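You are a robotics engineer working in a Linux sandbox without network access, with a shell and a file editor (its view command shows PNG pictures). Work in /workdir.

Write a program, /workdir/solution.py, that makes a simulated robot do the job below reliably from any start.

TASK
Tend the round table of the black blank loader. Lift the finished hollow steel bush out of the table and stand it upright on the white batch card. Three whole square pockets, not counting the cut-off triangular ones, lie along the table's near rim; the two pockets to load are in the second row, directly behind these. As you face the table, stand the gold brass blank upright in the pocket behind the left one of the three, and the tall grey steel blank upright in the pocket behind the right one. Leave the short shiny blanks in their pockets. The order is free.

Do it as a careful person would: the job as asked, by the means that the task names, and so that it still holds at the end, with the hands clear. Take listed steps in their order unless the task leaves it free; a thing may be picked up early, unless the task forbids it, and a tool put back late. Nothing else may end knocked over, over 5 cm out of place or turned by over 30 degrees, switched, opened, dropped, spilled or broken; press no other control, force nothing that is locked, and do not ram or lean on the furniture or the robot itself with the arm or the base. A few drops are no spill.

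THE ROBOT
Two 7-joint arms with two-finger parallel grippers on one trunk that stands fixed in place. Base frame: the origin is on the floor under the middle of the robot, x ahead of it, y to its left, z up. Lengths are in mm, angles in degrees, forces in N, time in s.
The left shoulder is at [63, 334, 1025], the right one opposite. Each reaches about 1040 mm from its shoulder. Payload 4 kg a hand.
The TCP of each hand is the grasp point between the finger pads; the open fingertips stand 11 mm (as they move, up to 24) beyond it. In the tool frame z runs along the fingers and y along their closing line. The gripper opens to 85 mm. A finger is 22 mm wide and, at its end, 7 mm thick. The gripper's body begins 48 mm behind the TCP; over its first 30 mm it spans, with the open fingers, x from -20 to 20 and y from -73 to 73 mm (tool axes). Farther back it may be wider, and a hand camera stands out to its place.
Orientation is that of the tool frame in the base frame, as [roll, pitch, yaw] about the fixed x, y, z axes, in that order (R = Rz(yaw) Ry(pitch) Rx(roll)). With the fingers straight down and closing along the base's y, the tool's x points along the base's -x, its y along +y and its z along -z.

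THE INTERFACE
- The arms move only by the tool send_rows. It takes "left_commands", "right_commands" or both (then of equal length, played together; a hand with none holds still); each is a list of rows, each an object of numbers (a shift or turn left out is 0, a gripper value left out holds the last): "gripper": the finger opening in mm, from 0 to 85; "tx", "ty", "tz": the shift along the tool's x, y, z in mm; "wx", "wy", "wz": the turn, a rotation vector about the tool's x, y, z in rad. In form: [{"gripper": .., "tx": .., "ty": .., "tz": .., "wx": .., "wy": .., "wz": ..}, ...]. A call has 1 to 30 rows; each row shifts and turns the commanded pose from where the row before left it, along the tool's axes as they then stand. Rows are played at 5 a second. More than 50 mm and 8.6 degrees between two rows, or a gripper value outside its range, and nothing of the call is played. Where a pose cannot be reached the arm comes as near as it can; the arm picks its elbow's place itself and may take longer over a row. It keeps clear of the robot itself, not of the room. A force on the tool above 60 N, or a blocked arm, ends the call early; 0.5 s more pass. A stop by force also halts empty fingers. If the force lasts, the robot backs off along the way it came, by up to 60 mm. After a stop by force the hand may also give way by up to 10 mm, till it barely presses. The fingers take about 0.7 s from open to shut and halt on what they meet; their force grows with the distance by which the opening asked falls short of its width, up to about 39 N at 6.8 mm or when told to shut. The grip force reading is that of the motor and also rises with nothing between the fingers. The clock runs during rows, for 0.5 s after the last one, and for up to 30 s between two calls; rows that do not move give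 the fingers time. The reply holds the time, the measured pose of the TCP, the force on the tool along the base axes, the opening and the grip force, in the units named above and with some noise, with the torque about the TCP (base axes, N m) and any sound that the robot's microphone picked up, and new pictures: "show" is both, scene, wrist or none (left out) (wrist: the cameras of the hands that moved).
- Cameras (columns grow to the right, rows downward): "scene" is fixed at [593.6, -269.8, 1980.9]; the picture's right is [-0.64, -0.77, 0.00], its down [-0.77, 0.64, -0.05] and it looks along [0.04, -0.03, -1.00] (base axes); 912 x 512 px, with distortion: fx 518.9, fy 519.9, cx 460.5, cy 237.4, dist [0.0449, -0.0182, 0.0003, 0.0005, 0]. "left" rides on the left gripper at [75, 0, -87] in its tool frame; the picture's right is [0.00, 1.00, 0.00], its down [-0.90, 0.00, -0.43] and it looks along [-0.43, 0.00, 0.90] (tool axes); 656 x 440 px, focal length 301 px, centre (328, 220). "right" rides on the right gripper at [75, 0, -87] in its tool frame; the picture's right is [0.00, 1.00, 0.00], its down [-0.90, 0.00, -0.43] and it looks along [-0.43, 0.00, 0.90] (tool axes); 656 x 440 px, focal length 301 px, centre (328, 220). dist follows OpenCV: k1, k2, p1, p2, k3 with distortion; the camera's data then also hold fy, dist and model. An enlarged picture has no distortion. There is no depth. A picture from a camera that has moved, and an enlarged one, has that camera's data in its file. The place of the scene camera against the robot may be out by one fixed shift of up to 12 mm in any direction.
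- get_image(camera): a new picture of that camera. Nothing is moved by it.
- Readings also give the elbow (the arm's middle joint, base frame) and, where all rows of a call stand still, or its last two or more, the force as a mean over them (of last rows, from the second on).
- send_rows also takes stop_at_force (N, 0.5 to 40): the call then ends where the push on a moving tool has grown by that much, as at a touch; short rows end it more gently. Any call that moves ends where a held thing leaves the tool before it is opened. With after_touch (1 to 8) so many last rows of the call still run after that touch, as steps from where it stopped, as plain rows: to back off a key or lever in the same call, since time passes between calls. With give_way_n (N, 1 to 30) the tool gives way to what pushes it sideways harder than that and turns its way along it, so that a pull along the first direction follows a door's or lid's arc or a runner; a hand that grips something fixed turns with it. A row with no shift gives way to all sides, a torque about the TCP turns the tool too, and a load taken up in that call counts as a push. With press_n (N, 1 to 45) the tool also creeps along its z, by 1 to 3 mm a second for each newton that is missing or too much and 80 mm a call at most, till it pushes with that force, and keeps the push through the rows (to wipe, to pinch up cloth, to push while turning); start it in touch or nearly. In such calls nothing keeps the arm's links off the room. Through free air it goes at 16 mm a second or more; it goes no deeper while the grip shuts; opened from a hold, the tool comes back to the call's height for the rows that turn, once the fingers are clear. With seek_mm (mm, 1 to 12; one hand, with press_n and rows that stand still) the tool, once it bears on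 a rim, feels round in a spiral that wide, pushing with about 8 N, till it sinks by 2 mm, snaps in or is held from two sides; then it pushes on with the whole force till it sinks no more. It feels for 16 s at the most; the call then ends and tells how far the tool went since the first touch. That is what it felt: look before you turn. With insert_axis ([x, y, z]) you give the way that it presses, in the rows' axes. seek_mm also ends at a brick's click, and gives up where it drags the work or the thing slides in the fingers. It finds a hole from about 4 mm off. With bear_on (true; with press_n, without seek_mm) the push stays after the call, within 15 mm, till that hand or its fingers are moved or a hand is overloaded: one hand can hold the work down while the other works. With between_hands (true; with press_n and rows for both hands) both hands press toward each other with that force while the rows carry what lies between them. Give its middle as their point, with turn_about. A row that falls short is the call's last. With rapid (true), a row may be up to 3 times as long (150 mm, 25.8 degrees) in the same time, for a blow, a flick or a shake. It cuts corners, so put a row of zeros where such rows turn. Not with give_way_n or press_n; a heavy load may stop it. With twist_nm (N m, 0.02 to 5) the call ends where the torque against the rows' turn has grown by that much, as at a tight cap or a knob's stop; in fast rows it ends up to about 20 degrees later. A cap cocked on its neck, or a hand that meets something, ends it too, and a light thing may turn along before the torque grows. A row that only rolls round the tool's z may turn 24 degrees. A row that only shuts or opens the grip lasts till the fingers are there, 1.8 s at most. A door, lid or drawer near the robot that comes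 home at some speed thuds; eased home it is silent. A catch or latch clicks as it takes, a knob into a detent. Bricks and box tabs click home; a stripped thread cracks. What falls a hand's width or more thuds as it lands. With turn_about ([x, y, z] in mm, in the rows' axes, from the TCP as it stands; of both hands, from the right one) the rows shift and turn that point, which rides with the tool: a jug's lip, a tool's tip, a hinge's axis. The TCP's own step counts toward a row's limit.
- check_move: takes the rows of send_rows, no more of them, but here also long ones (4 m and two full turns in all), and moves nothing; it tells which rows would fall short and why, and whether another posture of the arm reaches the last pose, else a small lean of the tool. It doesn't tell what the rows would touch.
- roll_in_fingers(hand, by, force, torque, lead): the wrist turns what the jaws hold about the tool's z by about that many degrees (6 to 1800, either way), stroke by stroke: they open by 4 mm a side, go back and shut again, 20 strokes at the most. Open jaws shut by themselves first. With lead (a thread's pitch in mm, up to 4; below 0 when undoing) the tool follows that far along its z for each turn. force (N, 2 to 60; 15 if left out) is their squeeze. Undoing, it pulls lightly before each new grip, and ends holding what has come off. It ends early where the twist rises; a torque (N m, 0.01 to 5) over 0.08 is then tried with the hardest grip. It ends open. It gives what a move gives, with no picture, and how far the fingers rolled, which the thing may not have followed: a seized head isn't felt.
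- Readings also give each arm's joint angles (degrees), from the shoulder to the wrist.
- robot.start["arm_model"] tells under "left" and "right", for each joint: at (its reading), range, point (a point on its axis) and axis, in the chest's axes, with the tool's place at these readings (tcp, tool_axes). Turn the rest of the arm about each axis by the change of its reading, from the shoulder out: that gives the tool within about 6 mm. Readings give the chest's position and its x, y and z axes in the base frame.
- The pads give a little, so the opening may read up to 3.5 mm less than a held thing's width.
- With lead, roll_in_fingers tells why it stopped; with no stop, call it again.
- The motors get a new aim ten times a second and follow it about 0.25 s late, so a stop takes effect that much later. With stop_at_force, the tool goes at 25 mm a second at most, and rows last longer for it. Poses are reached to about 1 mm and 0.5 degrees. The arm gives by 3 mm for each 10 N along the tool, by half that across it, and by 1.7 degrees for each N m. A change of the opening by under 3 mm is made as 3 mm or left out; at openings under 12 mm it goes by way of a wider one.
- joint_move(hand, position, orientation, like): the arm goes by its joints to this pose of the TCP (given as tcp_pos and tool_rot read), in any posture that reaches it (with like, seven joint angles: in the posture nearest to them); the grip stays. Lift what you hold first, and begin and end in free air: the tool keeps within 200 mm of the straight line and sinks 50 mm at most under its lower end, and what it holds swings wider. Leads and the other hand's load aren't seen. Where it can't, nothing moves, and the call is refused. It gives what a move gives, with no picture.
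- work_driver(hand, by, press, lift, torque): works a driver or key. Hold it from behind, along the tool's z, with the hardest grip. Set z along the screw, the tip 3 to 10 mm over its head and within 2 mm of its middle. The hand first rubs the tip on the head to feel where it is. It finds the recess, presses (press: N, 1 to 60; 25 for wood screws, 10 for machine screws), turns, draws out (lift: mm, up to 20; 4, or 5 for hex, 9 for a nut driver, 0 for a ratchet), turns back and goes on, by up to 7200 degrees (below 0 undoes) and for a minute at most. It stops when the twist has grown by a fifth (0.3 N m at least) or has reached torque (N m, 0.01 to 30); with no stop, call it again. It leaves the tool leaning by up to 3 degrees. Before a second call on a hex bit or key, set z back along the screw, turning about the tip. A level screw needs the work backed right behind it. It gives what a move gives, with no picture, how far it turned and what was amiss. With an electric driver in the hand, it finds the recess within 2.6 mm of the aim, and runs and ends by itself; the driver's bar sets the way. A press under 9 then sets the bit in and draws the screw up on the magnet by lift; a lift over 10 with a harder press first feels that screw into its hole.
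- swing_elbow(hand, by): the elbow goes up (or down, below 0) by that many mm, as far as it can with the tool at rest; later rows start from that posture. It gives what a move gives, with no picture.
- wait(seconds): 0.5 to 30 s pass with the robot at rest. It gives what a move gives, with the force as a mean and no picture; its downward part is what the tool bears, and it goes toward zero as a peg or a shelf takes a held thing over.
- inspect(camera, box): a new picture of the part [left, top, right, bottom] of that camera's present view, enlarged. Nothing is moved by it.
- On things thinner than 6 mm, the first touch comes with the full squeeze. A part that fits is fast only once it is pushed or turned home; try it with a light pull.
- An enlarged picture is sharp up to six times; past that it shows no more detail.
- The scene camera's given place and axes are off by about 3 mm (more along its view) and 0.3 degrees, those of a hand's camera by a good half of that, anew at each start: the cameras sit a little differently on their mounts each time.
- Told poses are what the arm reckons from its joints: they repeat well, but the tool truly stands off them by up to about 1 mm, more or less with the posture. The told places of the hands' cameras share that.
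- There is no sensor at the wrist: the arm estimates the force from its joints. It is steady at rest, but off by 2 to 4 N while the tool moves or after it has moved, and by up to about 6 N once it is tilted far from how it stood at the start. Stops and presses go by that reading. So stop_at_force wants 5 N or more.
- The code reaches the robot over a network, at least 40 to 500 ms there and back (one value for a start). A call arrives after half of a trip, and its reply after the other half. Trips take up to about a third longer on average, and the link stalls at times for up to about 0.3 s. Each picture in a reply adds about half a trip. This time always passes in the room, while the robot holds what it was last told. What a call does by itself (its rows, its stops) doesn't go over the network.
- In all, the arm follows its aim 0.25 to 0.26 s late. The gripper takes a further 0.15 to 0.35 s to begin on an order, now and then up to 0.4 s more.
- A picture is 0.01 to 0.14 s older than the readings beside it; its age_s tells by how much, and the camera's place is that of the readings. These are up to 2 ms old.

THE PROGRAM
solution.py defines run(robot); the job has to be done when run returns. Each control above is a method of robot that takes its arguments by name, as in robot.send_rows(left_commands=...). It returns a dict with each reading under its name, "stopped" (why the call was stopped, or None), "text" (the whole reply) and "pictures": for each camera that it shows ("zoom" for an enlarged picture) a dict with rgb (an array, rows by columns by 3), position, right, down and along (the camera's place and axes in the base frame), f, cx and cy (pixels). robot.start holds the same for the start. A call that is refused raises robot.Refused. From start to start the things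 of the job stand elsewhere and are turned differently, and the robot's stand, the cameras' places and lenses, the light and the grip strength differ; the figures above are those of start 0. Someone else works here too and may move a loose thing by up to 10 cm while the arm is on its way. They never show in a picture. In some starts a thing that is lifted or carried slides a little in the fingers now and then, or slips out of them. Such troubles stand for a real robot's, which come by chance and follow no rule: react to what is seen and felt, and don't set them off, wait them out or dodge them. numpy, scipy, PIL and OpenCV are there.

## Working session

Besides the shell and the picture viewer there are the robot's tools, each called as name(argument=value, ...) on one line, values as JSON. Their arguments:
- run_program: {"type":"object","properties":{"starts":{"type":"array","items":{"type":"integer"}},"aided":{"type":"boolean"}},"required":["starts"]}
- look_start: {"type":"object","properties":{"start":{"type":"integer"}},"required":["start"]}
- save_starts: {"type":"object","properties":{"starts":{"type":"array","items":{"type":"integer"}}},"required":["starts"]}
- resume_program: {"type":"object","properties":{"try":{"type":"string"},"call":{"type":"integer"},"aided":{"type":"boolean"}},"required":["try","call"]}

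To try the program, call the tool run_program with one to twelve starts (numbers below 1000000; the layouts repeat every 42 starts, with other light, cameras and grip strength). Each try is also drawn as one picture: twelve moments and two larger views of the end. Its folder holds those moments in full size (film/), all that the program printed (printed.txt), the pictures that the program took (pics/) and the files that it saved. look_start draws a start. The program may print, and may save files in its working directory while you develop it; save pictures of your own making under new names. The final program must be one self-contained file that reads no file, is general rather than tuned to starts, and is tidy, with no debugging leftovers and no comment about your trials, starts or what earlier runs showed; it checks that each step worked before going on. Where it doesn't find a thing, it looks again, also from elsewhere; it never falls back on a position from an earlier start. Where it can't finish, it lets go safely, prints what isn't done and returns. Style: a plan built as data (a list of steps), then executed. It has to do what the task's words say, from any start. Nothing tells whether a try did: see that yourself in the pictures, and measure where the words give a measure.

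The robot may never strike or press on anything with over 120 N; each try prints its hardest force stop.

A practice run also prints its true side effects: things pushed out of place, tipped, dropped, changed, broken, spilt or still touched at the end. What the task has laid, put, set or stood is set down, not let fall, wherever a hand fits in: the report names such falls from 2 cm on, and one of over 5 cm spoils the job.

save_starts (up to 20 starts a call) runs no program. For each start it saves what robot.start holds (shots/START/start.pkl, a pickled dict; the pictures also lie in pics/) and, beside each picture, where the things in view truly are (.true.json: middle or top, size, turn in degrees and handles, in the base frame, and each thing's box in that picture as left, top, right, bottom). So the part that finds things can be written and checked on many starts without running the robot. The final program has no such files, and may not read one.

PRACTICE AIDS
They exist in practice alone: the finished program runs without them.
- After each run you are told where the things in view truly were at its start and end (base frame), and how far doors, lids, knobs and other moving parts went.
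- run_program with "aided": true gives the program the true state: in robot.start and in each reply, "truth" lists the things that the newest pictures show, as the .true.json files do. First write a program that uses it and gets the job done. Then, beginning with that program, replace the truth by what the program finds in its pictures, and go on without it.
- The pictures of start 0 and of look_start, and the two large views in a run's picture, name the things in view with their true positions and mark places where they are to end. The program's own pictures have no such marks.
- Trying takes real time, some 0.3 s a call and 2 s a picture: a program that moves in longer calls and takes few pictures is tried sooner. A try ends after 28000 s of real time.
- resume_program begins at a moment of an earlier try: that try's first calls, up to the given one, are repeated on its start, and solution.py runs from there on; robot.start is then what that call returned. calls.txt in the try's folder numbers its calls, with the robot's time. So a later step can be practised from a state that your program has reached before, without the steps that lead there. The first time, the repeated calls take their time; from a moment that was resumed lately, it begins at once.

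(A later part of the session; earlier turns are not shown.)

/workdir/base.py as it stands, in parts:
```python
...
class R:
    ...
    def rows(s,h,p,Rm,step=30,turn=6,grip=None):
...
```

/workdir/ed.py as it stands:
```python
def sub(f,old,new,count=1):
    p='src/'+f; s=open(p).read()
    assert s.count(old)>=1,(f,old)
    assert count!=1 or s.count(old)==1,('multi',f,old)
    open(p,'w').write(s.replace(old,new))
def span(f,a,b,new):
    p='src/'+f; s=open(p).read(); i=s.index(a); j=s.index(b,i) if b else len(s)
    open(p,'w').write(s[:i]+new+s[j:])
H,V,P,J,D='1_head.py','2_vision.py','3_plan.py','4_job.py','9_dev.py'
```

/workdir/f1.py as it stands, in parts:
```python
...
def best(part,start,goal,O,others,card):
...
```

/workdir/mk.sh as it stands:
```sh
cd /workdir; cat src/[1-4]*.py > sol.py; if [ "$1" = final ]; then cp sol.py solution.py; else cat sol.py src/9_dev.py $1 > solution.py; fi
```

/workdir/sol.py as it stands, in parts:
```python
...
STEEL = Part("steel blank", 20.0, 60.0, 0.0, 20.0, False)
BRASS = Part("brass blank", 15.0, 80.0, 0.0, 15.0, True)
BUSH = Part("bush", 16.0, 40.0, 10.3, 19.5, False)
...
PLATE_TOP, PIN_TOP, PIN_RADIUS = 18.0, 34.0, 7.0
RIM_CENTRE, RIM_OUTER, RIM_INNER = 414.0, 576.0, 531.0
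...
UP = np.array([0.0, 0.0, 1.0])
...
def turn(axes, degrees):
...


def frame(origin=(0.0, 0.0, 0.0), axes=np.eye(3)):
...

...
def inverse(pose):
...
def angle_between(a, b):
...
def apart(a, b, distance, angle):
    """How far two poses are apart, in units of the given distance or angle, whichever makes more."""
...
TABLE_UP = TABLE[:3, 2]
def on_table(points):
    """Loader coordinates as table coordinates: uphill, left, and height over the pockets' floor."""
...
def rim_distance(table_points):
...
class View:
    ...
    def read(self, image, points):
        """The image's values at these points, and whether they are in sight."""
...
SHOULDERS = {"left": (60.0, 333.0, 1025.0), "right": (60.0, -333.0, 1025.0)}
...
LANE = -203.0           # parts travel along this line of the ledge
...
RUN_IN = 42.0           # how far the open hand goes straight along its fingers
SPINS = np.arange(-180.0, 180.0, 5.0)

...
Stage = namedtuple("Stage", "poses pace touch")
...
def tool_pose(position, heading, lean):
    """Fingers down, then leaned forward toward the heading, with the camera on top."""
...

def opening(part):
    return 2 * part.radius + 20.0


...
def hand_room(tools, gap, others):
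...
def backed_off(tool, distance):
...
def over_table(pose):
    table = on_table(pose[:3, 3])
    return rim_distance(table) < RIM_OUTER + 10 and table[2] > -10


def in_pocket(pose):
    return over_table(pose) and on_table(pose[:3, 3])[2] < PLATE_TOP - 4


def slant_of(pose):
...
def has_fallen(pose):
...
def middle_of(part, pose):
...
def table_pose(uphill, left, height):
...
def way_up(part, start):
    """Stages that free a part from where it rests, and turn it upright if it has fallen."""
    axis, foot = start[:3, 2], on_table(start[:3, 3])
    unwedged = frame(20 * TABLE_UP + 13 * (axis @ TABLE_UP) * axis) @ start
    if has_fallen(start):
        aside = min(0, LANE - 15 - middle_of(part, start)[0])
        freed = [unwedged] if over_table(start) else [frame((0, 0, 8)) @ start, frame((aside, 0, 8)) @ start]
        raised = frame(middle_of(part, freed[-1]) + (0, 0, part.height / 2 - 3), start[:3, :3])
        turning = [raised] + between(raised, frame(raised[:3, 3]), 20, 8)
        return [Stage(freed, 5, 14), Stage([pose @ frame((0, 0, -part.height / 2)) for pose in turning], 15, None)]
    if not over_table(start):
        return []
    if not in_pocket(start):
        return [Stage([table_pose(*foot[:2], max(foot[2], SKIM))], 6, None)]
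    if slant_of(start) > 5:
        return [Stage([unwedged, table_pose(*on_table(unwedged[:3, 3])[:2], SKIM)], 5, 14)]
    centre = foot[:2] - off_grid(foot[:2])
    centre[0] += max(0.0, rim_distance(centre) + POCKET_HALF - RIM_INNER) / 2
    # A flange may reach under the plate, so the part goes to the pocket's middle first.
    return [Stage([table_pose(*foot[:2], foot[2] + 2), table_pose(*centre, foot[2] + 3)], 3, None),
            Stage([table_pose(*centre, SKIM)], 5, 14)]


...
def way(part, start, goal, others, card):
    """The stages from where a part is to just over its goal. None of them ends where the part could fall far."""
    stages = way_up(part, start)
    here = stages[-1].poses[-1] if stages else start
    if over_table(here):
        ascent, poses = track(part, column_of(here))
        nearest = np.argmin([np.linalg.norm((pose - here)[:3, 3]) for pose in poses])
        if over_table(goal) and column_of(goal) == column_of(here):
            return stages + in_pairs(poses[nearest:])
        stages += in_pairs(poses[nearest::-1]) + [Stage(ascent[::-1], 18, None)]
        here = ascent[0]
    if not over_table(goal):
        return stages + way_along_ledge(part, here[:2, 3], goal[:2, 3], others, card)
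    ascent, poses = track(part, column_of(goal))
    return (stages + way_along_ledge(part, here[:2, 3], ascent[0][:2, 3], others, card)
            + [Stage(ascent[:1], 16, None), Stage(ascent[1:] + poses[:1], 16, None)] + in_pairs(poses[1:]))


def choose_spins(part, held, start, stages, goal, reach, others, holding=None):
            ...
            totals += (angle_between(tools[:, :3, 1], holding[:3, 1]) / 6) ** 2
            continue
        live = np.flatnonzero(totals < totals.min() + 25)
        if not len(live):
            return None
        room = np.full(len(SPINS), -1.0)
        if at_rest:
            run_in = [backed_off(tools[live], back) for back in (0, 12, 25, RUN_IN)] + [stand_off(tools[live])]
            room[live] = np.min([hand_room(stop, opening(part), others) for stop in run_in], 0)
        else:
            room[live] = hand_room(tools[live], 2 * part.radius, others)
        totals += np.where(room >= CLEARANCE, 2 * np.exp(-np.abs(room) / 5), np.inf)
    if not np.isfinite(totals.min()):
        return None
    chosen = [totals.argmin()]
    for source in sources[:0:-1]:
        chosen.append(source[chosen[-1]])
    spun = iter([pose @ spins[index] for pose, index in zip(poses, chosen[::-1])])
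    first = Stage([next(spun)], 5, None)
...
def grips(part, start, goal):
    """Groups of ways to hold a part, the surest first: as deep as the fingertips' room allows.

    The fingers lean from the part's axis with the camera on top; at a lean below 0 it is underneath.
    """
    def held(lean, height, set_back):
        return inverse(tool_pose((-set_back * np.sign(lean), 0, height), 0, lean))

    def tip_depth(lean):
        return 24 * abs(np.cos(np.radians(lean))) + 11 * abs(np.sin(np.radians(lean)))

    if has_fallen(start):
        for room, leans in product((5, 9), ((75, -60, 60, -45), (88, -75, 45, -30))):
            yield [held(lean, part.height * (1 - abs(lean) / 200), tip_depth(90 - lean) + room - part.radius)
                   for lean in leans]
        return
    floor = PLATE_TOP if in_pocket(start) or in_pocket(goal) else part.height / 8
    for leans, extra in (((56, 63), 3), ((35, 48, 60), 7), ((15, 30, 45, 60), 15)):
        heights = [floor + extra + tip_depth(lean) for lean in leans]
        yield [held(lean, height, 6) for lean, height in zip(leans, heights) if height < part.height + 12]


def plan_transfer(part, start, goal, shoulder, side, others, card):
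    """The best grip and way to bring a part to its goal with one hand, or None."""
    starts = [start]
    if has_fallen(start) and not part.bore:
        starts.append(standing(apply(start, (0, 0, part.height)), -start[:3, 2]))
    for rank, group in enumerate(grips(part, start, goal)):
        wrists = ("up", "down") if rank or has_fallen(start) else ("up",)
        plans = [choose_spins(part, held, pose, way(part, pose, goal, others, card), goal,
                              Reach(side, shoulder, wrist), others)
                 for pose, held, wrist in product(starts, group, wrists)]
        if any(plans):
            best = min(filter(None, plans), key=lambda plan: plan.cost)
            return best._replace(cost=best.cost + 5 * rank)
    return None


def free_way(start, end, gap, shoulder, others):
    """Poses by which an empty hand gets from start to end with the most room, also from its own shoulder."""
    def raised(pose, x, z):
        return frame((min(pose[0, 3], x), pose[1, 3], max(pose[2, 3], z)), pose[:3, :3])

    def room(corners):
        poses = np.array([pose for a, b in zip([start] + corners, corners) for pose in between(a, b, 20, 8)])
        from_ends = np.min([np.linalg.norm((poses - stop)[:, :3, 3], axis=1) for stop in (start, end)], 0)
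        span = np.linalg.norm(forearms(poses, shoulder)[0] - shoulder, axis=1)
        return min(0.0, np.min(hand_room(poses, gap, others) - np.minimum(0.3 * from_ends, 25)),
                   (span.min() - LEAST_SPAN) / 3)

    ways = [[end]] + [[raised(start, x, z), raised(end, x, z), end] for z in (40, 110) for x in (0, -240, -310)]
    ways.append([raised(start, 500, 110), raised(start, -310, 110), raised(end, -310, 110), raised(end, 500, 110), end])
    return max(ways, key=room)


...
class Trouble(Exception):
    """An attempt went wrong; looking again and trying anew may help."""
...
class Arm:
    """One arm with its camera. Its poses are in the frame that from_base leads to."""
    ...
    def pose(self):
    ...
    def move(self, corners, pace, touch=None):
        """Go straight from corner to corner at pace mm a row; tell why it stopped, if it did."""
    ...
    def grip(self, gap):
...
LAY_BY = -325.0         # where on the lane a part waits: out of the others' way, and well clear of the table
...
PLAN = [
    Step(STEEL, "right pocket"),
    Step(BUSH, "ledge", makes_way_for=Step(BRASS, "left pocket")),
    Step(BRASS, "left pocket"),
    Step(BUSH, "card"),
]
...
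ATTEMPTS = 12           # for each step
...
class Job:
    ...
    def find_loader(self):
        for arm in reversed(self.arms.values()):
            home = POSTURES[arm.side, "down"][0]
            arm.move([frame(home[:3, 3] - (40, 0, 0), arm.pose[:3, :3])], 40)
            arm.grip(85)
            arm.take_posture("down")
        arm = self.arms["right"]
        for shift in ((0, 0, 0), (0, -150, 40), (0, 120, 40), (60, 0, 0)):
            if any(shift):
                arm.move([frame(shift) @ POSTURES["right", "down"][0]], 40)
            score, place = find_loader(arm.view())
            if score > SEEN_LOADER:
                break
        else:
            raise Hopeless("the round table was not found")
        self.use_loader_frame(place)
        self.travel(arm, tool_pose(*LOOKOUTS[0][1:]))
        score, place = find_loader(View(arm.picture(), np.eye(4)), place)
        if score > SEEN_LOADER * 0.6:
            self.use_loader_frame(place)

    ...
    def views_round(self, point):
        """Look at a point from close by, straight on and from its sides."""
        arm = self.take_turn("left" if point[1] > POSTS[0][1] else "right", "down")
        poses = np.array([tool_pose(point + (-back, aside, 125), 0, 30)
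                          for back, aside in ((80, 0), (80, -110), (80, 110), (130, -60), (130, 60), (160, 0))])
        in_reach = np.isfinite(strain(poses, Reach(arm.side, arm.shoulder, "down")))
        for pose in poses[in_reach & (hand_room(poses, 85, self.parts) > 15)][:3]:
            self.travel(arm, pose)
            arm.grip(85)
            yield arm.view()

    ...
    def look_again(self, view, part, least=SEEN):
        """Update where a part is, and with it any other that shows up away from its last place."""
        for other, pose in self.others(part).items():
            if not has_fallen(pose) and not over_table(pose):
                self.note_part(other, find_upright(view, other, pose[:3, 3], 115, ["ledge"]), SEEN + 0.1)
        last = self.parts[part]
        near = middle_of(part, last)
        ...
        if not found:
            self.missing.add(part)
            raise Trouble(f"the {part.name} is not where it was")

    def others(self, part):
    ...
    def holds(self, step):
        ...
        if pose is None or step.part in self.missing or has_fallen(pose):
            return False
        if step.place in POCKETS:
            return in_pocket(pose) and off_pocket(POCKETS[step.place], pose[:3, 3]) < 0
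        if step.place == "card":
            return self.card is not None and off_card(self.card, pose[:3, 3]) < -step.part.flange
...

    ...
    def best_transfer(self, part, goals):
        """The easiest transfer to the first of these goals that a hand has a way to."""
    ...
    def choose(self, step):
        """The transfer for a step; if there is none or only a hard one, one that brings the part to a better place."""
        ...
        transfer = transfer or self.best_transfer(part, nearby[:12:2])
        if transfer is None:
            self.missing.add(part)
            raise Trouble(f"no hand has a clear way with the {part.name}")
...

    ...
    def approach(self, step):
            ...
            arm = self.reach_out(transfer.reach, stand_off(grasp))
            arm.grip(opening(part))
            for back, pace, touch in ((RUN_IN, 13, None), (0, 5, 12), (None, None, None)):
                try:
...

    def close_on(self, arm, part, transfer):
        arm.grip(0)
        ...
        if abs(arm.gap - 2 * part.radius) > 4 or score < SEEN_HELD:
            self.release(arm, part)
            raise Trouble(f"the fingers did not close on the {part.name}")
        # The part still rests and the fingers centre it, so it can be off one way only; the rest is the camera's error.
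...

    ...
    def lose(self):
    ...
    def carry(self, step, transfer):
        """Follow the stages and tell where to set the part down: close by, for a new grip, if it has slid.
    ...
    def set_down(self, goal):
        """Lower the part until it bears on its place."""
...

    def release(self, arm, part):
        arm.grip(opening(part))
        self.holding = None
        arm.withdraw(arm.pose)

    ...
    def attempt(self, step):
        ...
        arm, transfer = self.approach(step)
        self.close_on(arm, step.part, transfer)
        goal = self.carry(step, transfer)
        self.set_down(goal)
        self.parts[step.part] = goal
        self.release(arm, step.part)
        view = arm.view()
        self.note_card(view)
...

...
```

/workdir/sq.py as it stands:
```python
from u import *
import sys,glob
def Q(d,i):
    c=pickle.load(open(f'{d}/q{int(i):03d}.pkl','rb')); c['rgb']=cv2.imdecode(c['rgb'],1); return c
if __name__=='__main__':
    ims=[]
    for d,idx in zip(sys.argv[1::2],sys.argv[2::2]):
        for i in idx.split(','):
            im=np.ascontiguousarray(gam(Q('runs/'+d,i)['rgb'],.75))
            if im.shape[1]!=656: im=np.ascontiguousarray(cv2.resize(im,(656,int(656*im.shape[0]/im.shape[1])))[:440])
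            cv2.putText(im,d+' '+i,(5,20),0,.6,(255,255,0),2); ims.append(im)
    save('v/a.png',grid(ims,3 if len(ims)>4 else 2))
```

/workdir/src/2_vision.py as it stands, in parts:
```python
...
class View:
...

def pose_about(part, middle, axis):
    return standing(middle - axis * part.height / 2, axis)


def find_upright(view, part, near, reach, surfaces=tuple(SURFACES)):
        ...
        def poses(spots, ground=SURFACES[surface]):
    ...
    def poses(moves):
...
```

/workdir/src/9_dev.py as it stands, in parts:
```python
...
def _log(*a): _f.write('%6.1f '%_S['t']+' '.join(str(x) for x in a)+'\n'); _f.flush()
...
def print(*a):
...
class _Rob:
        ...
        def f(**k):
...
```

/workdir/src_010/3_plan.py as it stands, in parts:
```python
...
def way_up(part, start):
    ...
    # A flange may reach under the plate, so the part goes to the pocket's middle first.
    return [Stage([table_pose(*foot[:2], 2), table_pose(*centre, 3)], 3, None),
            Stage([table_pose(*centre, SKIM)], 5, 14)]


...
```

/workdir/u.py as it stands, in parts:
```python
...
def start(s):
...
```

```bash
cd /workdir && cat > e2.py <<'EOF'
from ed import *
sub(P,"table_pose(*foot[:2], foot[2] + 2), table_pose(*centre, foot[2] + 3)","table_pose(*foot[:2], 2), table_pose(*centre, 3)")
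sub(P,"    return over_table(pose) and on_table(pose[:3, 3])[2] < PLATE_TOP - 4\n","    table = on_table(pose[:3, 3])\n    return rim_distance(table) < RIM_INNER and -10 < table[2] < PLATE_TOP - 4\n")
sub(P,"product((5, 9), ((75, -60, 60, -45), (88, -75, 45, -30)))","product((5, 9, 13), ((75, -60, 60, -45), (88, -75, 45, -30, -10)))")
sub(V,'''def pose_about(part, middle, axis):
''','''def pose_about(part, middle, axis):
    """A blank's foot is whichever end is lower."""
    axis = axis if part.bore or axis @ TABLE_UP > 0 else -axis
''')
EOF
python e2.py && sh mk.sh && cat > f3.py <<'EOF'
from f1 import *
import pickle,sol
np.set_printoptions(suppress=True,precision=1,linewidth=200)
PT={p.name:p for p in (STEEL,BRASS,BUSH)}
class A: pass
def job(O,parts,card):
    j=Job.__new__(Job); j.arms={}
    for s in('right','left'):
        a=A(); a.side=s; a.shoulder=np.array(SHOULDERS[s])-O; j.arms[s]=a
    j.parts=dict(parts); j.card=card; j.working='right'; j.missing=set(); return j
def desc(j,part,step):
    t=time.time()
    try: r=j.choose(step)
    except Trouble: return 'NONE %.0fs'%(time.time()-t)
    T=r.stages[0].poses[0]@inverse(r.held); h=inverse(r.held)
    return '%s%s %4.1f lean %3.0f tcp %s hand az %.0f ln %.0f -> %s %.0fs'%(r.reach.side[0],r.reach.wrist[0],r.cost,np.degrees(np.arctan2(h[0,2],-h[2,2])),h[[0,2],3],np.degrees(np.arctan2(T[1,2],T[0,2])),angle_between(T[:3,2],-UP),r.stages[-1].poses[0][:3,3],time.time()-t)
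def one(a):
    n,(name,pose,fb,tr)=a; part=PT[name]; O=inverse(fb)[:3,3]; pose=pose_about(part,middle_of(part,pose),pose[:3,2])
    oth={STEEL:{BUSH:table_pose(-13,93,0)},BUSH:{STEEL:table_pose(-8,-92,0)},BRASS:{STEEL:table_pose(-8,-92,0),BUSH:frame((LANE,LAY_BY,-96))}}[part]
    j=job(O,{**oth,part:pose},frame((-187,450,-94),turn('z',90))); step=[s for s in PLAN if s.part==part][0]
    return f'{n} {name[:5]} {O[0]:.0f} {middle_of(part,pose)} ax {pose[:3,2]} sl {slant_of(pose):.0f} tab {int(over_table(pose))} '+desc(j,part,step)
if __name__=='__main__':
    from multiprocessing import Pool
    for r in Pool(2).imap(one,list(enumerate(pickle.load(open('v/tumbled.pkl','rb'))))): print(r,flush=True)
EOF
OMP_NUM_THREADS=1 timeout 570 python f3.py
```

```text
0 steel 757 [-183.4  -45.1  -76. ] ax [-1.   0.1 -0. ] sl 90 tab 0 rd 21.5 lean -60 tcp [11.3 42. ] hand az 9 ln 31 -> [-203.  -50.  -96.] 1s
1 bush 757 [-16.4  84.6  24.1] ax [ 0.4 -0.   0.9] sl 37 tab 1 rd 35.8 lean  45 tcp [-13.7  31. ] hand az 10 ln 23 -> [-203. -325.  -96.] 1s
2 steel 807 [-95.7 -95.5  -2.4] ax [-0.2 -0.9  0.3] sl 72 tab 1 rd 42.9 lean  60 tcp [-19.3  42. ] hand az 32 ln 22 -> [  0. -92.   0.] 1s
3 bush 807 [-168.5  138.3  -78.2] ax [-1.   0.2 -0.1] sl 96 tab 0 ld 21.6 lean -45 tcp [13.7 31. ] hand az -9 ln 51 -> [-203.  150.  -96.] 1s
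4 bush 757 [-104.3    7.4    3.7] ax [0.8 0.  0.6] sl 67 tab 1 rd 27.3 lean -60 tcp [15.3 28. ] hand az 48 ln 11 -> [-203. -325.  -96.] 1s
5 brass 757 [-199.3  194.2  -81. ] ax [-0.4  0.9  0. ] sl 90 tab 0 rd 12.0 lean -60 tcp [16.3 56. ] hand az -69 ln 30 -> [-203.  200.  -96.] 1s
6 steel 756 [  -8.2 -100.    28.1] ax [0.8 0.  0.5] sl 72 tab 1 rd 64.4 lean -60 tcp [19.3 42. ] hand az 1 ln 63 -> [-203. -100.  -96.] 3s
7 bush 756 [-98.5  93.3   1.9] ax [-0.9 -0.   0.3] sl 56 tab 1 rd 21.5 lean -45 tcp [13.7 31. ] hand az 0 ln 26 -> [-203. -325.  -96.] 1s
8 brass 756 [-107.5   96.    24.6] ax [-0.2 -0.8  0.6] sl 54 tab 1 rd  7.7 lean -45 tcp [14.7 62. ] hand az 24 ln 21 -> [ 0. 92.  0.] 2s
9 steel 807 [-210.7  -83.1  -76. ] ax [-1.   0.1 -0. ] sl 90 tab 0 rd 27.8 lean -60 tcp [15.3 42. ] hand az 15 ln 33 -> [-203.  -75.  -96.] 2s
10 bush 807 [-95.1  98.   -0.5] ax [-0.3 -0.3  0.9] sl 20 tab 1 rd 60.3 lean -10 tcp [12. 38.] hand az 26 ln 22 -> [-203. -325.  -96.] 2s
11 brass 756 [-170.2  182.6  -81. ] ax [-0.1 -1.  -0. ] sl 90 tab 0 NONE 14s
12 brass 807 [-204.2  111.2  -81. ] ax [-1.   0.2 -0. ] sl 90 tab 0 rd 18.0 lean -60 tcp [16.3 56. ] hand az -18 ln 30 -> [-203.  100.  -96.] 1s
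13 steel 757 [ -97.  -102.5    7.7] ax [-0.4 -0.9  0.3] sl 66 tab 1 rd 10.4 lean -45 tcp [ 9.7 46.5] hand az 46 ln 29 -> [  0. -92.   0.] 1s
14 bush 757 [-227.2   79.3  -78.2] ax [-0.6 -0.8 -0.1] sl 96 tab 0 rd 14.9 lean -60 tcp [15.3 28. ] hand az 65 ln 37 -> [-203.   75.  -96.] 1s
15 brass 757 [-195.8  -26.8  -81. ] ax [-0.  1.  0.] sl 90 tab 0 NONE 13s
16 brass 805 [-218.   221.8  -81. ] ax [-0.8 -0.6 -0. ] sl 90 tab 0 rd 15.2 lean -60 tcp [16.3 56. ] hand az 45 ln 30 -> [-203.  225.  -96.] 1s
17 steel 756 [ -9.5 -84.9  19.1] ax [ 0.9 -0.   0.4] sl 80 tab 1 NONE 11s
18 steel 806 [-187.7 -101.8  -76. ] ax [-0.2 -1.  -0. ] sl 90 tab 0 NONE 9s
19 bush 806 [-100.8   76.6    1.9] ax [-0.9 -0.4  0.3] sl 61 tab 1 rd 21.5 lean -45 tcp [13.7 31. ] hand az 13 ln 30 -> [-203. -325.  -96.] 1s
20 brass 806 [-164.1   77.6  -81. ] ax [-0.3 -0.9 -0. ] sl 90 tab 0 NONE 12s
```

```bash
cd /workdir && cat > f2.py <<'EOF'
from f3 import *
def one(a):
    part,x,y,h,O=a
    sl=90+np.degrees((part.flange-part.radius)/(part.height-7)); st=pose_about(part,np.array([x,y,-96+(part.radius+part.flange)/2]),turn('yz',(sl,h))[:,2])
    card=frame((-185,450,-94),turn('z',90)); t=time.time()
    r=best(part,st,frame((LANE,y,-96)),np.array(O),{},card)
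    return r and '%s%s%3.0f'%(r.reach.side[0],r.reach.wrist[0],r.cost), time.time()-t
if __name__=='__main__':
  from multiprocessing import Pool
  with Pool(2) as p:
    for part,y in((BRASS,138),(STEEL,-46),(BUSH,138)):
        print(part.name)
        for x in(-235,-215,-200,-185,-170):
            R=p.map(one,[(part,x,y,h,(757,-360,916)) for h in range(0,360 if part.bore else 180,30 if part.bore else 20)])
            print(x,' '.join('%6s'%(r[0] or '-') for r in R),'%.1fs'%max(r[1] for r in R),flush=True)
EOF
OMP_NUM_THREADS=1 timeout 570 python f2.py
```

```text
brass blank
-235  ld 17  rd 25  rd 13  rd 11  rd 10  rd 14  rd 13  rd 13  rd 15 0.9s
-215  rd 20  rd 27  rd 13  rd 10  rd 26  rd 14  rd 12  rd 13  rd 16 1.4s
-200  rd 19  rd 27  rd 12  rd 12  rd 24  rd 15  rd 12  rd 13  rd 16 1.4s
-185  rd 19  rd 26  rd 19  rd 48      -  rd 29  rd 13  rd 13  rd 15 1.8s
-170  rd 19  rd 28  rd 61      -      -      -  rd 24  rd 13  rd 16 2.0s
steel blank
-235  rd 20  rd 20  rd 17  rd 16  rd 16  rd 12  rd 11  rd 14  rd 19 1.3s
-215  rd 21  rd 21  rd 18  rd 17  rd 32  rd 27  rd 14  rd 14  rd 19 1.2s
-200  rd 21  rd 21  rd 18  rd 28      -      -  rd 37  rd 18  rd 19 1.6s
-185  rd 20  rd 21  rd 21      -      -      -      -  rd 54  rd 19 1.7s
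-170  rd 21  rd 28      -      -      -      -      -      -      - 1.6s
bush
-235      -      -  ld 42  ld 15  rd 16  rd 21  ld 18  rd 21  rd 13  rd 14  rd 20  rd 26 0.9s
-215      -      -  ld 44  ld 16  rd 17  rd 21  ld 19  rd 20  rd 14  rd 19  rd 32  rd 28 0.8s
-200      -      -  ld 49  ld 17  rd 17  rd 21  ld 19  rd 20  rd 19  rd 40      -      - 0.8s
-185      -      -      -  ld 43  rd 17  rd 21  ld 19  rd 21  rd 49      -      -      - 1.1s
-170      -      -      -      -  ld 42  rd 21  ld 20  ru 44      -      -      -      - 1.4s
```

```bash
cd /workdir && cat > e3.py <<'EOF'
from ed import *
sub(P,'''def opening(part):
    return 2 * part.radius + 20.0
''','''def span_of(part, held):
    """What the fingers close on: the part's thickness, or its length if they take it by its ends."""
    return part.height if abs(held[1, 2]) > 0.7 else 2 * part.radius


def opening(part, held):
    return min(span_of(part, held) + 20.0, WIDE_OPEN)
''')
sub(P,"SPINS = np","WIDE_OPEN = 85.0\nSPINS = np")
sub(P,"hand_room(stop, opening(part), others)","hand_room(stop, opening(part, held), others)")
sub(P,"hand_room(tools[live], 2 * part.radius, others)","hand_room(tools[live], span_of(part, held), others)")
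sub(P,'''    stages = way_up(part, start)
''','''    if has_fallen(goal):
        drawn_out = frame(middle_of(part, goal) - middle_of(part, start)) @ start
        return [Stage([frame((0, 0, 4)) @ pose for pose in (start, drawn_out, goal)], 5, 14)]
    stages = way_up(part, start)
''')
span(P,'''    if has_fallen(start):
        for room, leans''','def plan_transfer','''    if has_fallen(goal):
        across = [tool_pose((0, 0, part.height / 2), 0, lean) for lean in (90, 60, 120, -90, -60, -120)]
        by_ends = [across[0] @ frame(axes=turn("z", roll)) for roll in (-90, 90)]
        for back in (9, 14, 20):
            yield [inverse(backed_off(tool, back)) for tool in across + by_ends]
    elif has_fallen(start):
        for room, inward in ((5, 0), (9, 0), (9, 0.2), (13, 0), (13, 0.2))[:5 if over_table(start) else 2]:
            for leans in ((75, -60, 60, -45), (88, -75, 45, -30, -10)):
                yield [held(lean, part.height * (1 - abs(lean) / 200 - inward),
                            tip_depth(90 - lean) + room - part.radius) for lean in leans]
    else:
        floor = PLATE_TOP if in_pocket(start) or in_pocket(goal) else part.height / 8
        for leans, extra in (((56, 63), 3), ((35, 48, 60), 7), ((15, 30, 45, 60), 15)):
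            heights = [floor + extra + tip_depth(lean) for lean in leans]
            yield [held(lean, height, 6) for lean, height in zip(leans, heights) if height < part.height + 12]


''')
sub(P,"    if has_fallen(start) and not part.bore:","    if has_fallen(start) and not has_fallen(goal) and not part.bore:")
sub(P,'''def free_way(''','''def better_lies(part, pose):
    """Poses on the lane for a part that lies badly for standing it up; best is an end toward the robot."""
    _, y, z = middle_of(part, pose)
    poses = [frame((LANE - 5, y, z), turn("z", angle) @ pose[:3, :3]) @ frame((0, 0, -part.height / 2))
             for angle in (-120, -80, -40, 40, 80, 120)]
    return sorted(poses, key=lambda pose: pose[0, 2] if part.bore else -abs(pose[0, 2]))


def free_way(''')
sub(J,'''        if transfer is None:
            self.missing''','''        if transfer is None and has_fallen(start) and not over_table(start):
            transfer = self.best_transfer(part, better_lies(part, start))
        if transfer is None:
            self.missing''')
sub(J,'''            arm.grip(opening(part))
            for back''','''            arm.grip(opening(part, transfer.held))
            for back''')
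sub(J,'''            self.release(arm, part)
            raise''','''            self.release(arm, part, transfer.held)
            raise''')
sub(J,'''        arm.grip(opening(part))
        arm.move([frame((0, 0, 70))''','''        arm.grip(opening(part, held))
        arm.move([frame((0, 0, 70))''')
sub(J,'''    def release(self, arm, part):
        arm.grip(opening(part))
''','''    def release(self, arm, part, held):
        arm.grip(opening(part, held))
''')
sub(J,'''        self.missing.add(part)
        self.release(arm, part)
''','''        self.missing.add(part)
        self.release(arm, part, held)
''')
sub(J,'''        self.close_on(arm, step.part, transfer)
        goal = self.carry(step, transfer)
        self.set_down(goal)
        self.parts[step.part] = goal
        self.release(arm, step.part)
''','''        goal = transfer.stages[-1].poses[-1]
        if has_fallen(goal):
            self.turn_round(arm, transfer)
        else:
            self.close_on(arm, step.part, transfer)
            goal = self.carry(step, transfer)
            self.set_down(goal)
        self.parts[step.part] = goal
        self.release(arm, step.part, transfer.held)
''')
sub(J,'''    def close_on(self''','''    def turn_round(self, arm, transfer):
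        """Bring a lying part into a better lie, hardly lifting it."""
        arm.grip(0)
        for stage in transfer.stages[1:]:
            if arm.move([pose @ inverse(transfer.held) for pose in stage.poses], stage.pace, stage.touch):
                return

    def close_on(self''')
sub(J,"arm.grip(85)","arm.grip(WIDE_OPEN)",0)
sub(J,"hand_room(poses, 85,","hand_room(poses, WIDE_OPEN,")
EOF
python e3.py && sh mk.sh && cat > f2.py <<'EOF'
from f3 import *
def one(a):
    part,x,y,h,O=a
    sl=90+np.degrees((part.flange-part.radius)/(part.height-7)); st=pose_about(part,np.array([x,y,-96+(part.radius+part.flange)/2]),turn('yz',(sl,h))[:,2])
    card=frame((-185,450,-94),turn('z',90)); t=time.time()
    for g in [frame((LANE,y,-96))]+better_lies(part,st):
        r=best(part,st,g,np.array(O),{},card)
        if r: break
    return r and '%s%s%s%3.0f'%(r.reach.side[0],r.reach.wrist[0],'' if not has_fallen(g) else 'E' if span_of(part,r.held)==part.height else 'S',np.degrees(np.arctan2(g[1,2],g[0,2]))%360 if has_fallen(g) else r.cost), time.time()-t
if __name__=='__main__':
  from multiprocessing import Pool
  with Pool(2) as p:
    for part,y in((BRASS,138),(STEEL,-46),(BUSH,138)):
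        print(part.name)
        for x in(-225,-200,-180,-160,-140):
            R=p.map(one,[(part,x,y,h,(757,-360,916)) for h in range(0,360 if part.bore else 180,30 if part.bore else 20)],1)
            print(x,' '.join('%6s'%(r[0] or '-') for r in R),'%.1fs'%max(r[1] for r in R),flush=True)
EOF
OMP_NUM_THREADS=1 timeout 570 python f3.py | cut -c1-170
```

```text
0 steel 757 [-183.4  -45.1  -76. ] ax [-1.   0.1 -0. ] sl 90 tab 0 rd 21.5 lean -60 tcp [11.3 42. ] hand az 9 ln 31 -> [-203.  -50.  -96.] 1s
1 bush 757 [-16.4  84.6  24.1] ax [ 0.4 -0.   0.9] sl 37 tab 1 rd 35.8 lean  45 tcp [-13.7  31. ] hand az 10 ln 23 -> [-203. -325.  -96.] 1s
2 steel 807 [-95.7 -95.5  -2.4] ax [-0.2 -0.9  0.3] sl 72 tab 1 rd 52.9 lean  60 tcp [-19.3  42. ] hand az 32 ln 22 -> [  0. -92.   0.] 2s
3 bush 807 [-168.5  138.3  -78.2] ax [-1.   0.2 -0.1] sl 96 tab 0 ld 21.6 lean -45 tcp [13.7 31. ] hand az -9 ln 51 -> [-203.  150.  -96.] 1s
4 bush 757 [-104.3    7.4    3.7] ax [0.8 0.  0.6] sl 67 tab 1 rd 27.3 lean -60 tcp [15.3 28. ] hand az 48 ln 11 -> [-203. -325.  -96.] 1s
5 brass 757 [-199.3  194.2  -81. ] ax [-0.4  0.9  0. ] sl 90 tab 0 rd 12.0 lean -60 tcp [16.3 56. ] hand az -69 ln 30 -> [-203.  200.  -96.] 1s
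6 steel 756 [  -8.2 -100.    28.1] ax [0.8 0.  0.5] sl 72 tab 1 rd 74.4 lean -60 tcp [19.3 42. ] hand az 1 ln 63 -> [-203. -100.  -96.] 5s
7 bush 756 [-98.5  93.3   1.9] ax [-0.9 -0.   0.3] sl 56 tab 1 rd 21.5 lean -45 tcp [13.7 31. ] hand az 0 ln 26 -> [-203. -325.  -96.] 2s
8 brass 756 [-107.5   96.    24.6] ax [-0.2 -0.8  0.6] sl 54 tab 1 rd  7.7 lean -45 tcp [14.7 62. ] hand az 24 ln 21 -> [ 0. 92.  0.] 3s
9 steel 807 [-210.7  -83.1  -76. ] ax [-1.   0.1 -0. ] sl 90 tab 0 rd 27.8 lean -60 tcp [15.3 42. ] hand az 15 ln 33 -> [-203.  -75.  -96.] 1s
10 bush 807 [-95.1  98.   -0.5] ax [-0.3 -0.3  0.9] sl 20 tab 1 rd 70.3 lean -10 tcp [12. 38.] hand az 26 ln 22 -> [-203. -325.  -96.] 2s
11 brass 756 [-170.2  182.6  -81. ] ax [-0.1 -1.  -0. ] sl 90 tab 0 rd 13.2 lean  90 tcp [-9. 40.] hand az -7 ln 12 -> [-168.1  185.   -81. ] 9s
12 brass 807 [-204.2  111.2  -81. ] ax [-1.   0.2 -0. ] sl 90 tab 0 rd 18.0 lean -60 tcp [16.3 56. ] hand az -18 ln 30 -> [-203.  100.  -96.] 1s
13 steel 757 [ -97.  -102.5    7.7] ax [-0.4 -0.9  0.3] sl 66 tab 1 rd 10.4 lean -45 tcp [ 9.7 46.5] hand az 46 ln 29 -> [  0. -92.   0.] 1s
14 bush 757 [-227.2   79.3  -78.2] ax [-0.6 -0.8 -0.1] sl 96 tab 0 rd 14.9 lean -60 tcp [15.3 28. ] hand az 65 ln 37 -> [-203.   75.  -96.] 1s
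15 brass 757 [-195.8  -26.8  -81. ] ax [-0.  1.  0.] sl 90 tab 0 rd  9.8 lean  90 tcp [-9. 40.] hand az 1 ln 6 -> [-181.6  -56.8  -81. ] 11s
16 brass 805 [-218.   221.8  -81. ] ax [-0.8 -0.6 -0. ] sl 90 tab 0 rd 15.2 lean -60 tcp [16.3 56. ] hand az 45 ln 30 -> [-203.  225.  -96.] 1s
17 steel 756 [ -9.5 -84.9  19.1] ax [ 0.9 -0.   0.4] sl 80 tab 1 NONE 19s
18 steel 806 [-187.7 -101.8  -76. ] ax [-0.2 -1.  -0. ] sl 90 tab 0 rd 17.5 lean  90 tcp [-9. 30.] hand az -11 ln 16 -> [-235.9  -90.8  -76. ] 7s
19 bush 806 [-100.8   76.6    1.9] ax [-0.9 -0.4  0.3] sl 61 tab 1 rd 21.5 lean -45 tcp [13.7 31. ] hand az 13 ln 30 -> [-203. -325.  -96.] 1s
20 brass 806 [-164.1   77.6  -81. ] ax [-0.3 -0.9 -0. ] sl 90 tab 0 ru 18.3 lean  90 tcp [-14.  40.] hand az -18 ln 58 -> [-174.    98.7  -81. ] 11s
```

```bash
cd /workdir && OMP_NUM_THREADS=1 timeout 570 python f2.py
```

```text
brass blank
-225  rd 20  rd 27  rd 13  rd 10  rd 12  rd 14  rd 12  rd 13  rd 15 1.4s
-200  rd 19  rd 27  rd 12  rd 12  rd 24  rd 15  rd 12  rd 13  rd 16 1.4s
-180  rd 19  rd 19  rd 23 rdE200 rdE220 rdE 20  rd 14  rd 13  rd 15 4.1s
-160  rd 19  ld 40      - luE200 rdE220      -      -  rd 16  rd 16 4.8s
-140      -      -      -      -      -      -      -      -      - 5.3s
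steel blank
-225  rd 20  rd 21  rd 18  rd 16  rd 18  rd 14  rd 12  rd 14  rd 19 0.9s
-200  rd 21  rd 21  rd 18  rd 28 rdS180 rdS180  rd 37  rd 18  rd 19 1.6s
-180  rd 20  rd 21  rd 33      - ruE220 ruE140 ruE 40      -  rd 20 3.9s
-160      -      -      -      -      -      -      -      -      - 4.5s
-140      -      -      -      -      -      -      -      -      - 4.5s
bush
-225 rdS240 rdS150  ld 43  ld 16  rd 17  rd 21  ld 19  rd 20  rd 13  rd 17  rd 21  rd 26 1.2s
-200 rdS240 rdE150 rdE180  ld 17  rd 17  rd 21  ld 19  rd 20  rd 19 rdE190 rdE180 rdS210 1.2s
-180 rdS280 rdE150 rdE180 rdE210  rd 18  rd 21  ld 20  rd 29 rdE200 rdE190 ruE180 rdS250 2.4s
-160 rdS280      - rdE180 rdE210      -  rd 22  ld 22      - rdE200 luE190      -      - 4.7s
-140      -      -      -      -      -      -      -      -      -      -      -      - 4.6s
```

```bash
cd /workdir && cat > d2.py <<'EOF'

# ---- practice of the recovery: each part is let go once on its way over the rim or the table
_D={'rng':None,'arm':False,'n':{}}
_send=Arm.send
class _Drop(Exception): pass
def _s(s,rows,**o):
    j=_S['job']
    if _D['arm'] and j.holding and 'tx' in rows[0] and not o:
        part=j.holding.part; P=s.pose.copy()
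        for i,r in enumerate(rows):
            P=P@frame((r['tx'],r['ty'],r['tz']),Rotation.from_rotvec([r['wx'],r['wy'],r['wz']]).as_matrix()); f=(P@j.holding.held)[:3,3]
            if f[2]>-50 and ((f[0]>_D['x']) if not _D['out'] else (f[0]<_D['x'])):
                r['gripper']=2*part.radius+6.0; _log('FORCED drop',f); _send(s,rows[:i+3]); raise _Drop()
    return _send(s,rows,**o)
Arm.send=_s
_carry=Job.carry
def _cr(s,step,tr):
    if _D['rng'] is None: _D['rng']=np.random.default_rng(int(abs(s.robot.start['left_tcp_pos'][0]*10)))
    rng=_D['rng']; _D['x']=rng.choice([rng.uniform(-200,-160),rng.uniform(-150,-25)]); _D['arm']=step.part not in _D['n']; _D['out']=over_table(tr.stages[0].poses[0])
    if step.part==BUSH: _D['x']+=25
    try: return _carry(s,step,tr)
    except _Drop: _D['arm']=False; _D['n'][step.part]=1; s.lose()
    finally: _D['arm']=False
Job.carry=_cr
ROUNDS=1; ATTEMPTS=7
EOF
sh mk.sh d2.py && OMP_NUM_THREADS=1 timeout 500 python t3.py runs/010_start2 runs/010_start0 2>&1 | cut -c1-150
```

```text
runs/010_start2 n 106 mean 0.6 sup 0.91
 grip 7 steel blank 0.85 cam [-0.8 -0.4  0.5] err [-1.6  0.9 -0.5]
   19 0.96 d [ -8.8   1.3 -11.9] ang 0 err [-1.8  0.1 -0.7] tilt 0/0
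 grip 25 steel blank 0.96 cam [-0.4 -0.5  0.3] err [-0.2  0.9 -0.2]
   29 0.89 d [-0.2  0.4 -3.7] ang 0 err [0.3 1.3 1.3] tilt 15/15
   31 0.92 d [-12.9  -0.2  -9.7] ang 0 err [-0.8  1.   0.5] tilt 14/15
 grip 42 bush 0.85 cam [-0.5 -1.   0.3] err [-1.6  1.3 -0. ]
 grip 59 brass blank 0.83 cam [-0.5 -0.8  0.3] err [-0.8  1.1  0.1]
   76 0.55 d [  1.8  -0.3 -33.8] ang 48 err [-11.2   0.5  25.3] tilt 30/60
 grip 87 bush 0.95 cam [-0.4  0.7  0.2] err [ 2.6  1.1 -0.8]
   90 0.88 d [ 10.5   0.1 -10.2] ang 0 err [ 2.3  1.5 -1. ] tilt 0/0
 grip 96 bush 0.95 cam [ 1.   0.4 -0.5] err [1.8 1.7 0.2]
   98 0.92 d [  8.4  -0.2 -12.7] ang 0 err [1.5 1.3 0.6] tilt 0/0
 grip 105 bush 0.97 cam [ 0.6  0.6 -0.4] err [1.8 1.3 0.1]
 grip 124 bush 0.90 cam [ 1.7  0.8 -0.9] err [0.9 1.1 0.2]
 grip 147 bush 0.96 cam [-0.6 -0.6  0.4] err [ 0.3  1.3 -0.3]
   151 0.91 d [-14.3  -0.2  -9.8] ang 0 err [-0.1  0.4 -0.5] tilt 0/0
 grip 157 bush 0.96 cam [-0.6 -0.4  0.4] err [ 0.1  0.2 -0.2]
   160 0.95 d [ 0.3  0.8 -3. ] ang 2 err [ 0.3  1.2 -0.8] tilt 1/2
 grip 177 bush 0.91 cam [ 1.2  0.7 -0.6] err [ 1.7  1.1 -0.3]
   178 0.84 d [ 0.9  0.1 -7.9] ang 0 err [ 1.6  0.6 -0.4] tilt 0/0
 grip 184 bush 0.90 cam [ 1.9  0.7 -1. ] err [1.3 1.2 0.4]
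 grip 206 bush 0.96 cam [-1.  -0.5  0.7] err [-0.1  1.3 -0.5]
runs/010_start0 n 46 mean 0.9 sup 0.88
 grip 7 steel blank 0.92 cam [-0.6  0.6  0.4] err [-2.6 -0.6  0.4]
   20 0.38 d [ -1.4   0.1 -22.7] ang 0 err [ -2.   -0.6 -64. ] tilt 0/0
 grip 26 steel blank 0.99 cam [-0.4  0.7  0.3] err [-1.8 -0.4  0.8]
 grip 40 bush 0.92 cam [-0.2  0.4  0.1] err [-3.3 -0.2  0.9]
   46 0.90 d [  2.8  -0.  -10.5] ang 0 err [-3.6 -0.   1.6] tilt 15/15
 grip 84 brass blank 0.78 cam [-0.3  0.3  0.2] err [-3.6 -0.2  0.8]
   98 0.85 d [-1.8  0.2 -5.8] ang 0 err [-3.1 -0.7  0.8] tilt 15/15
```

```bash
cd /workdir && python th.py 010_start2 74,75,76
```

```text
(no output)
```

View /workdir/v/a.png

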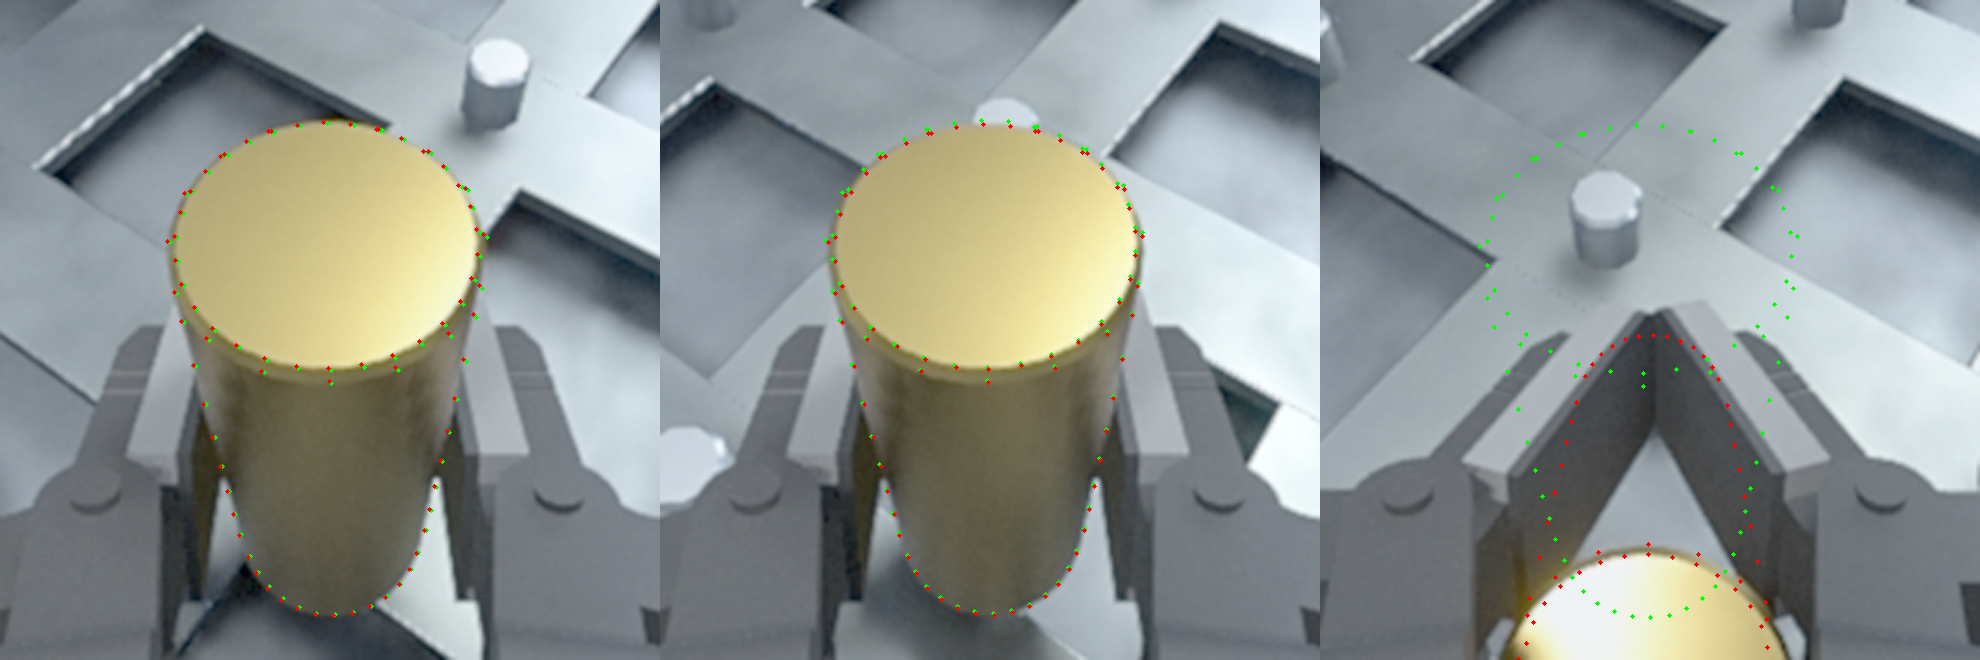

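```bash
cd /workdir && cat > e4.py <<'EOF'
from ed import *
sub(J,'''            return False
        self.holding = self.holding._replace(held=now)''','''            return False
        if apart(held, now, 27.0, 25.0) > 1:
            raise Trouble(f"the {part.name} has slid off the pads")
        self.holding = self.holding._replace(held=now)''')
EOF
python e4.py && sh mk.sh d2.py && python -c "import ast;ast.parse(open('solution.py').read())" && awk 'length>120' sol.py
```

```text
(no output)
```

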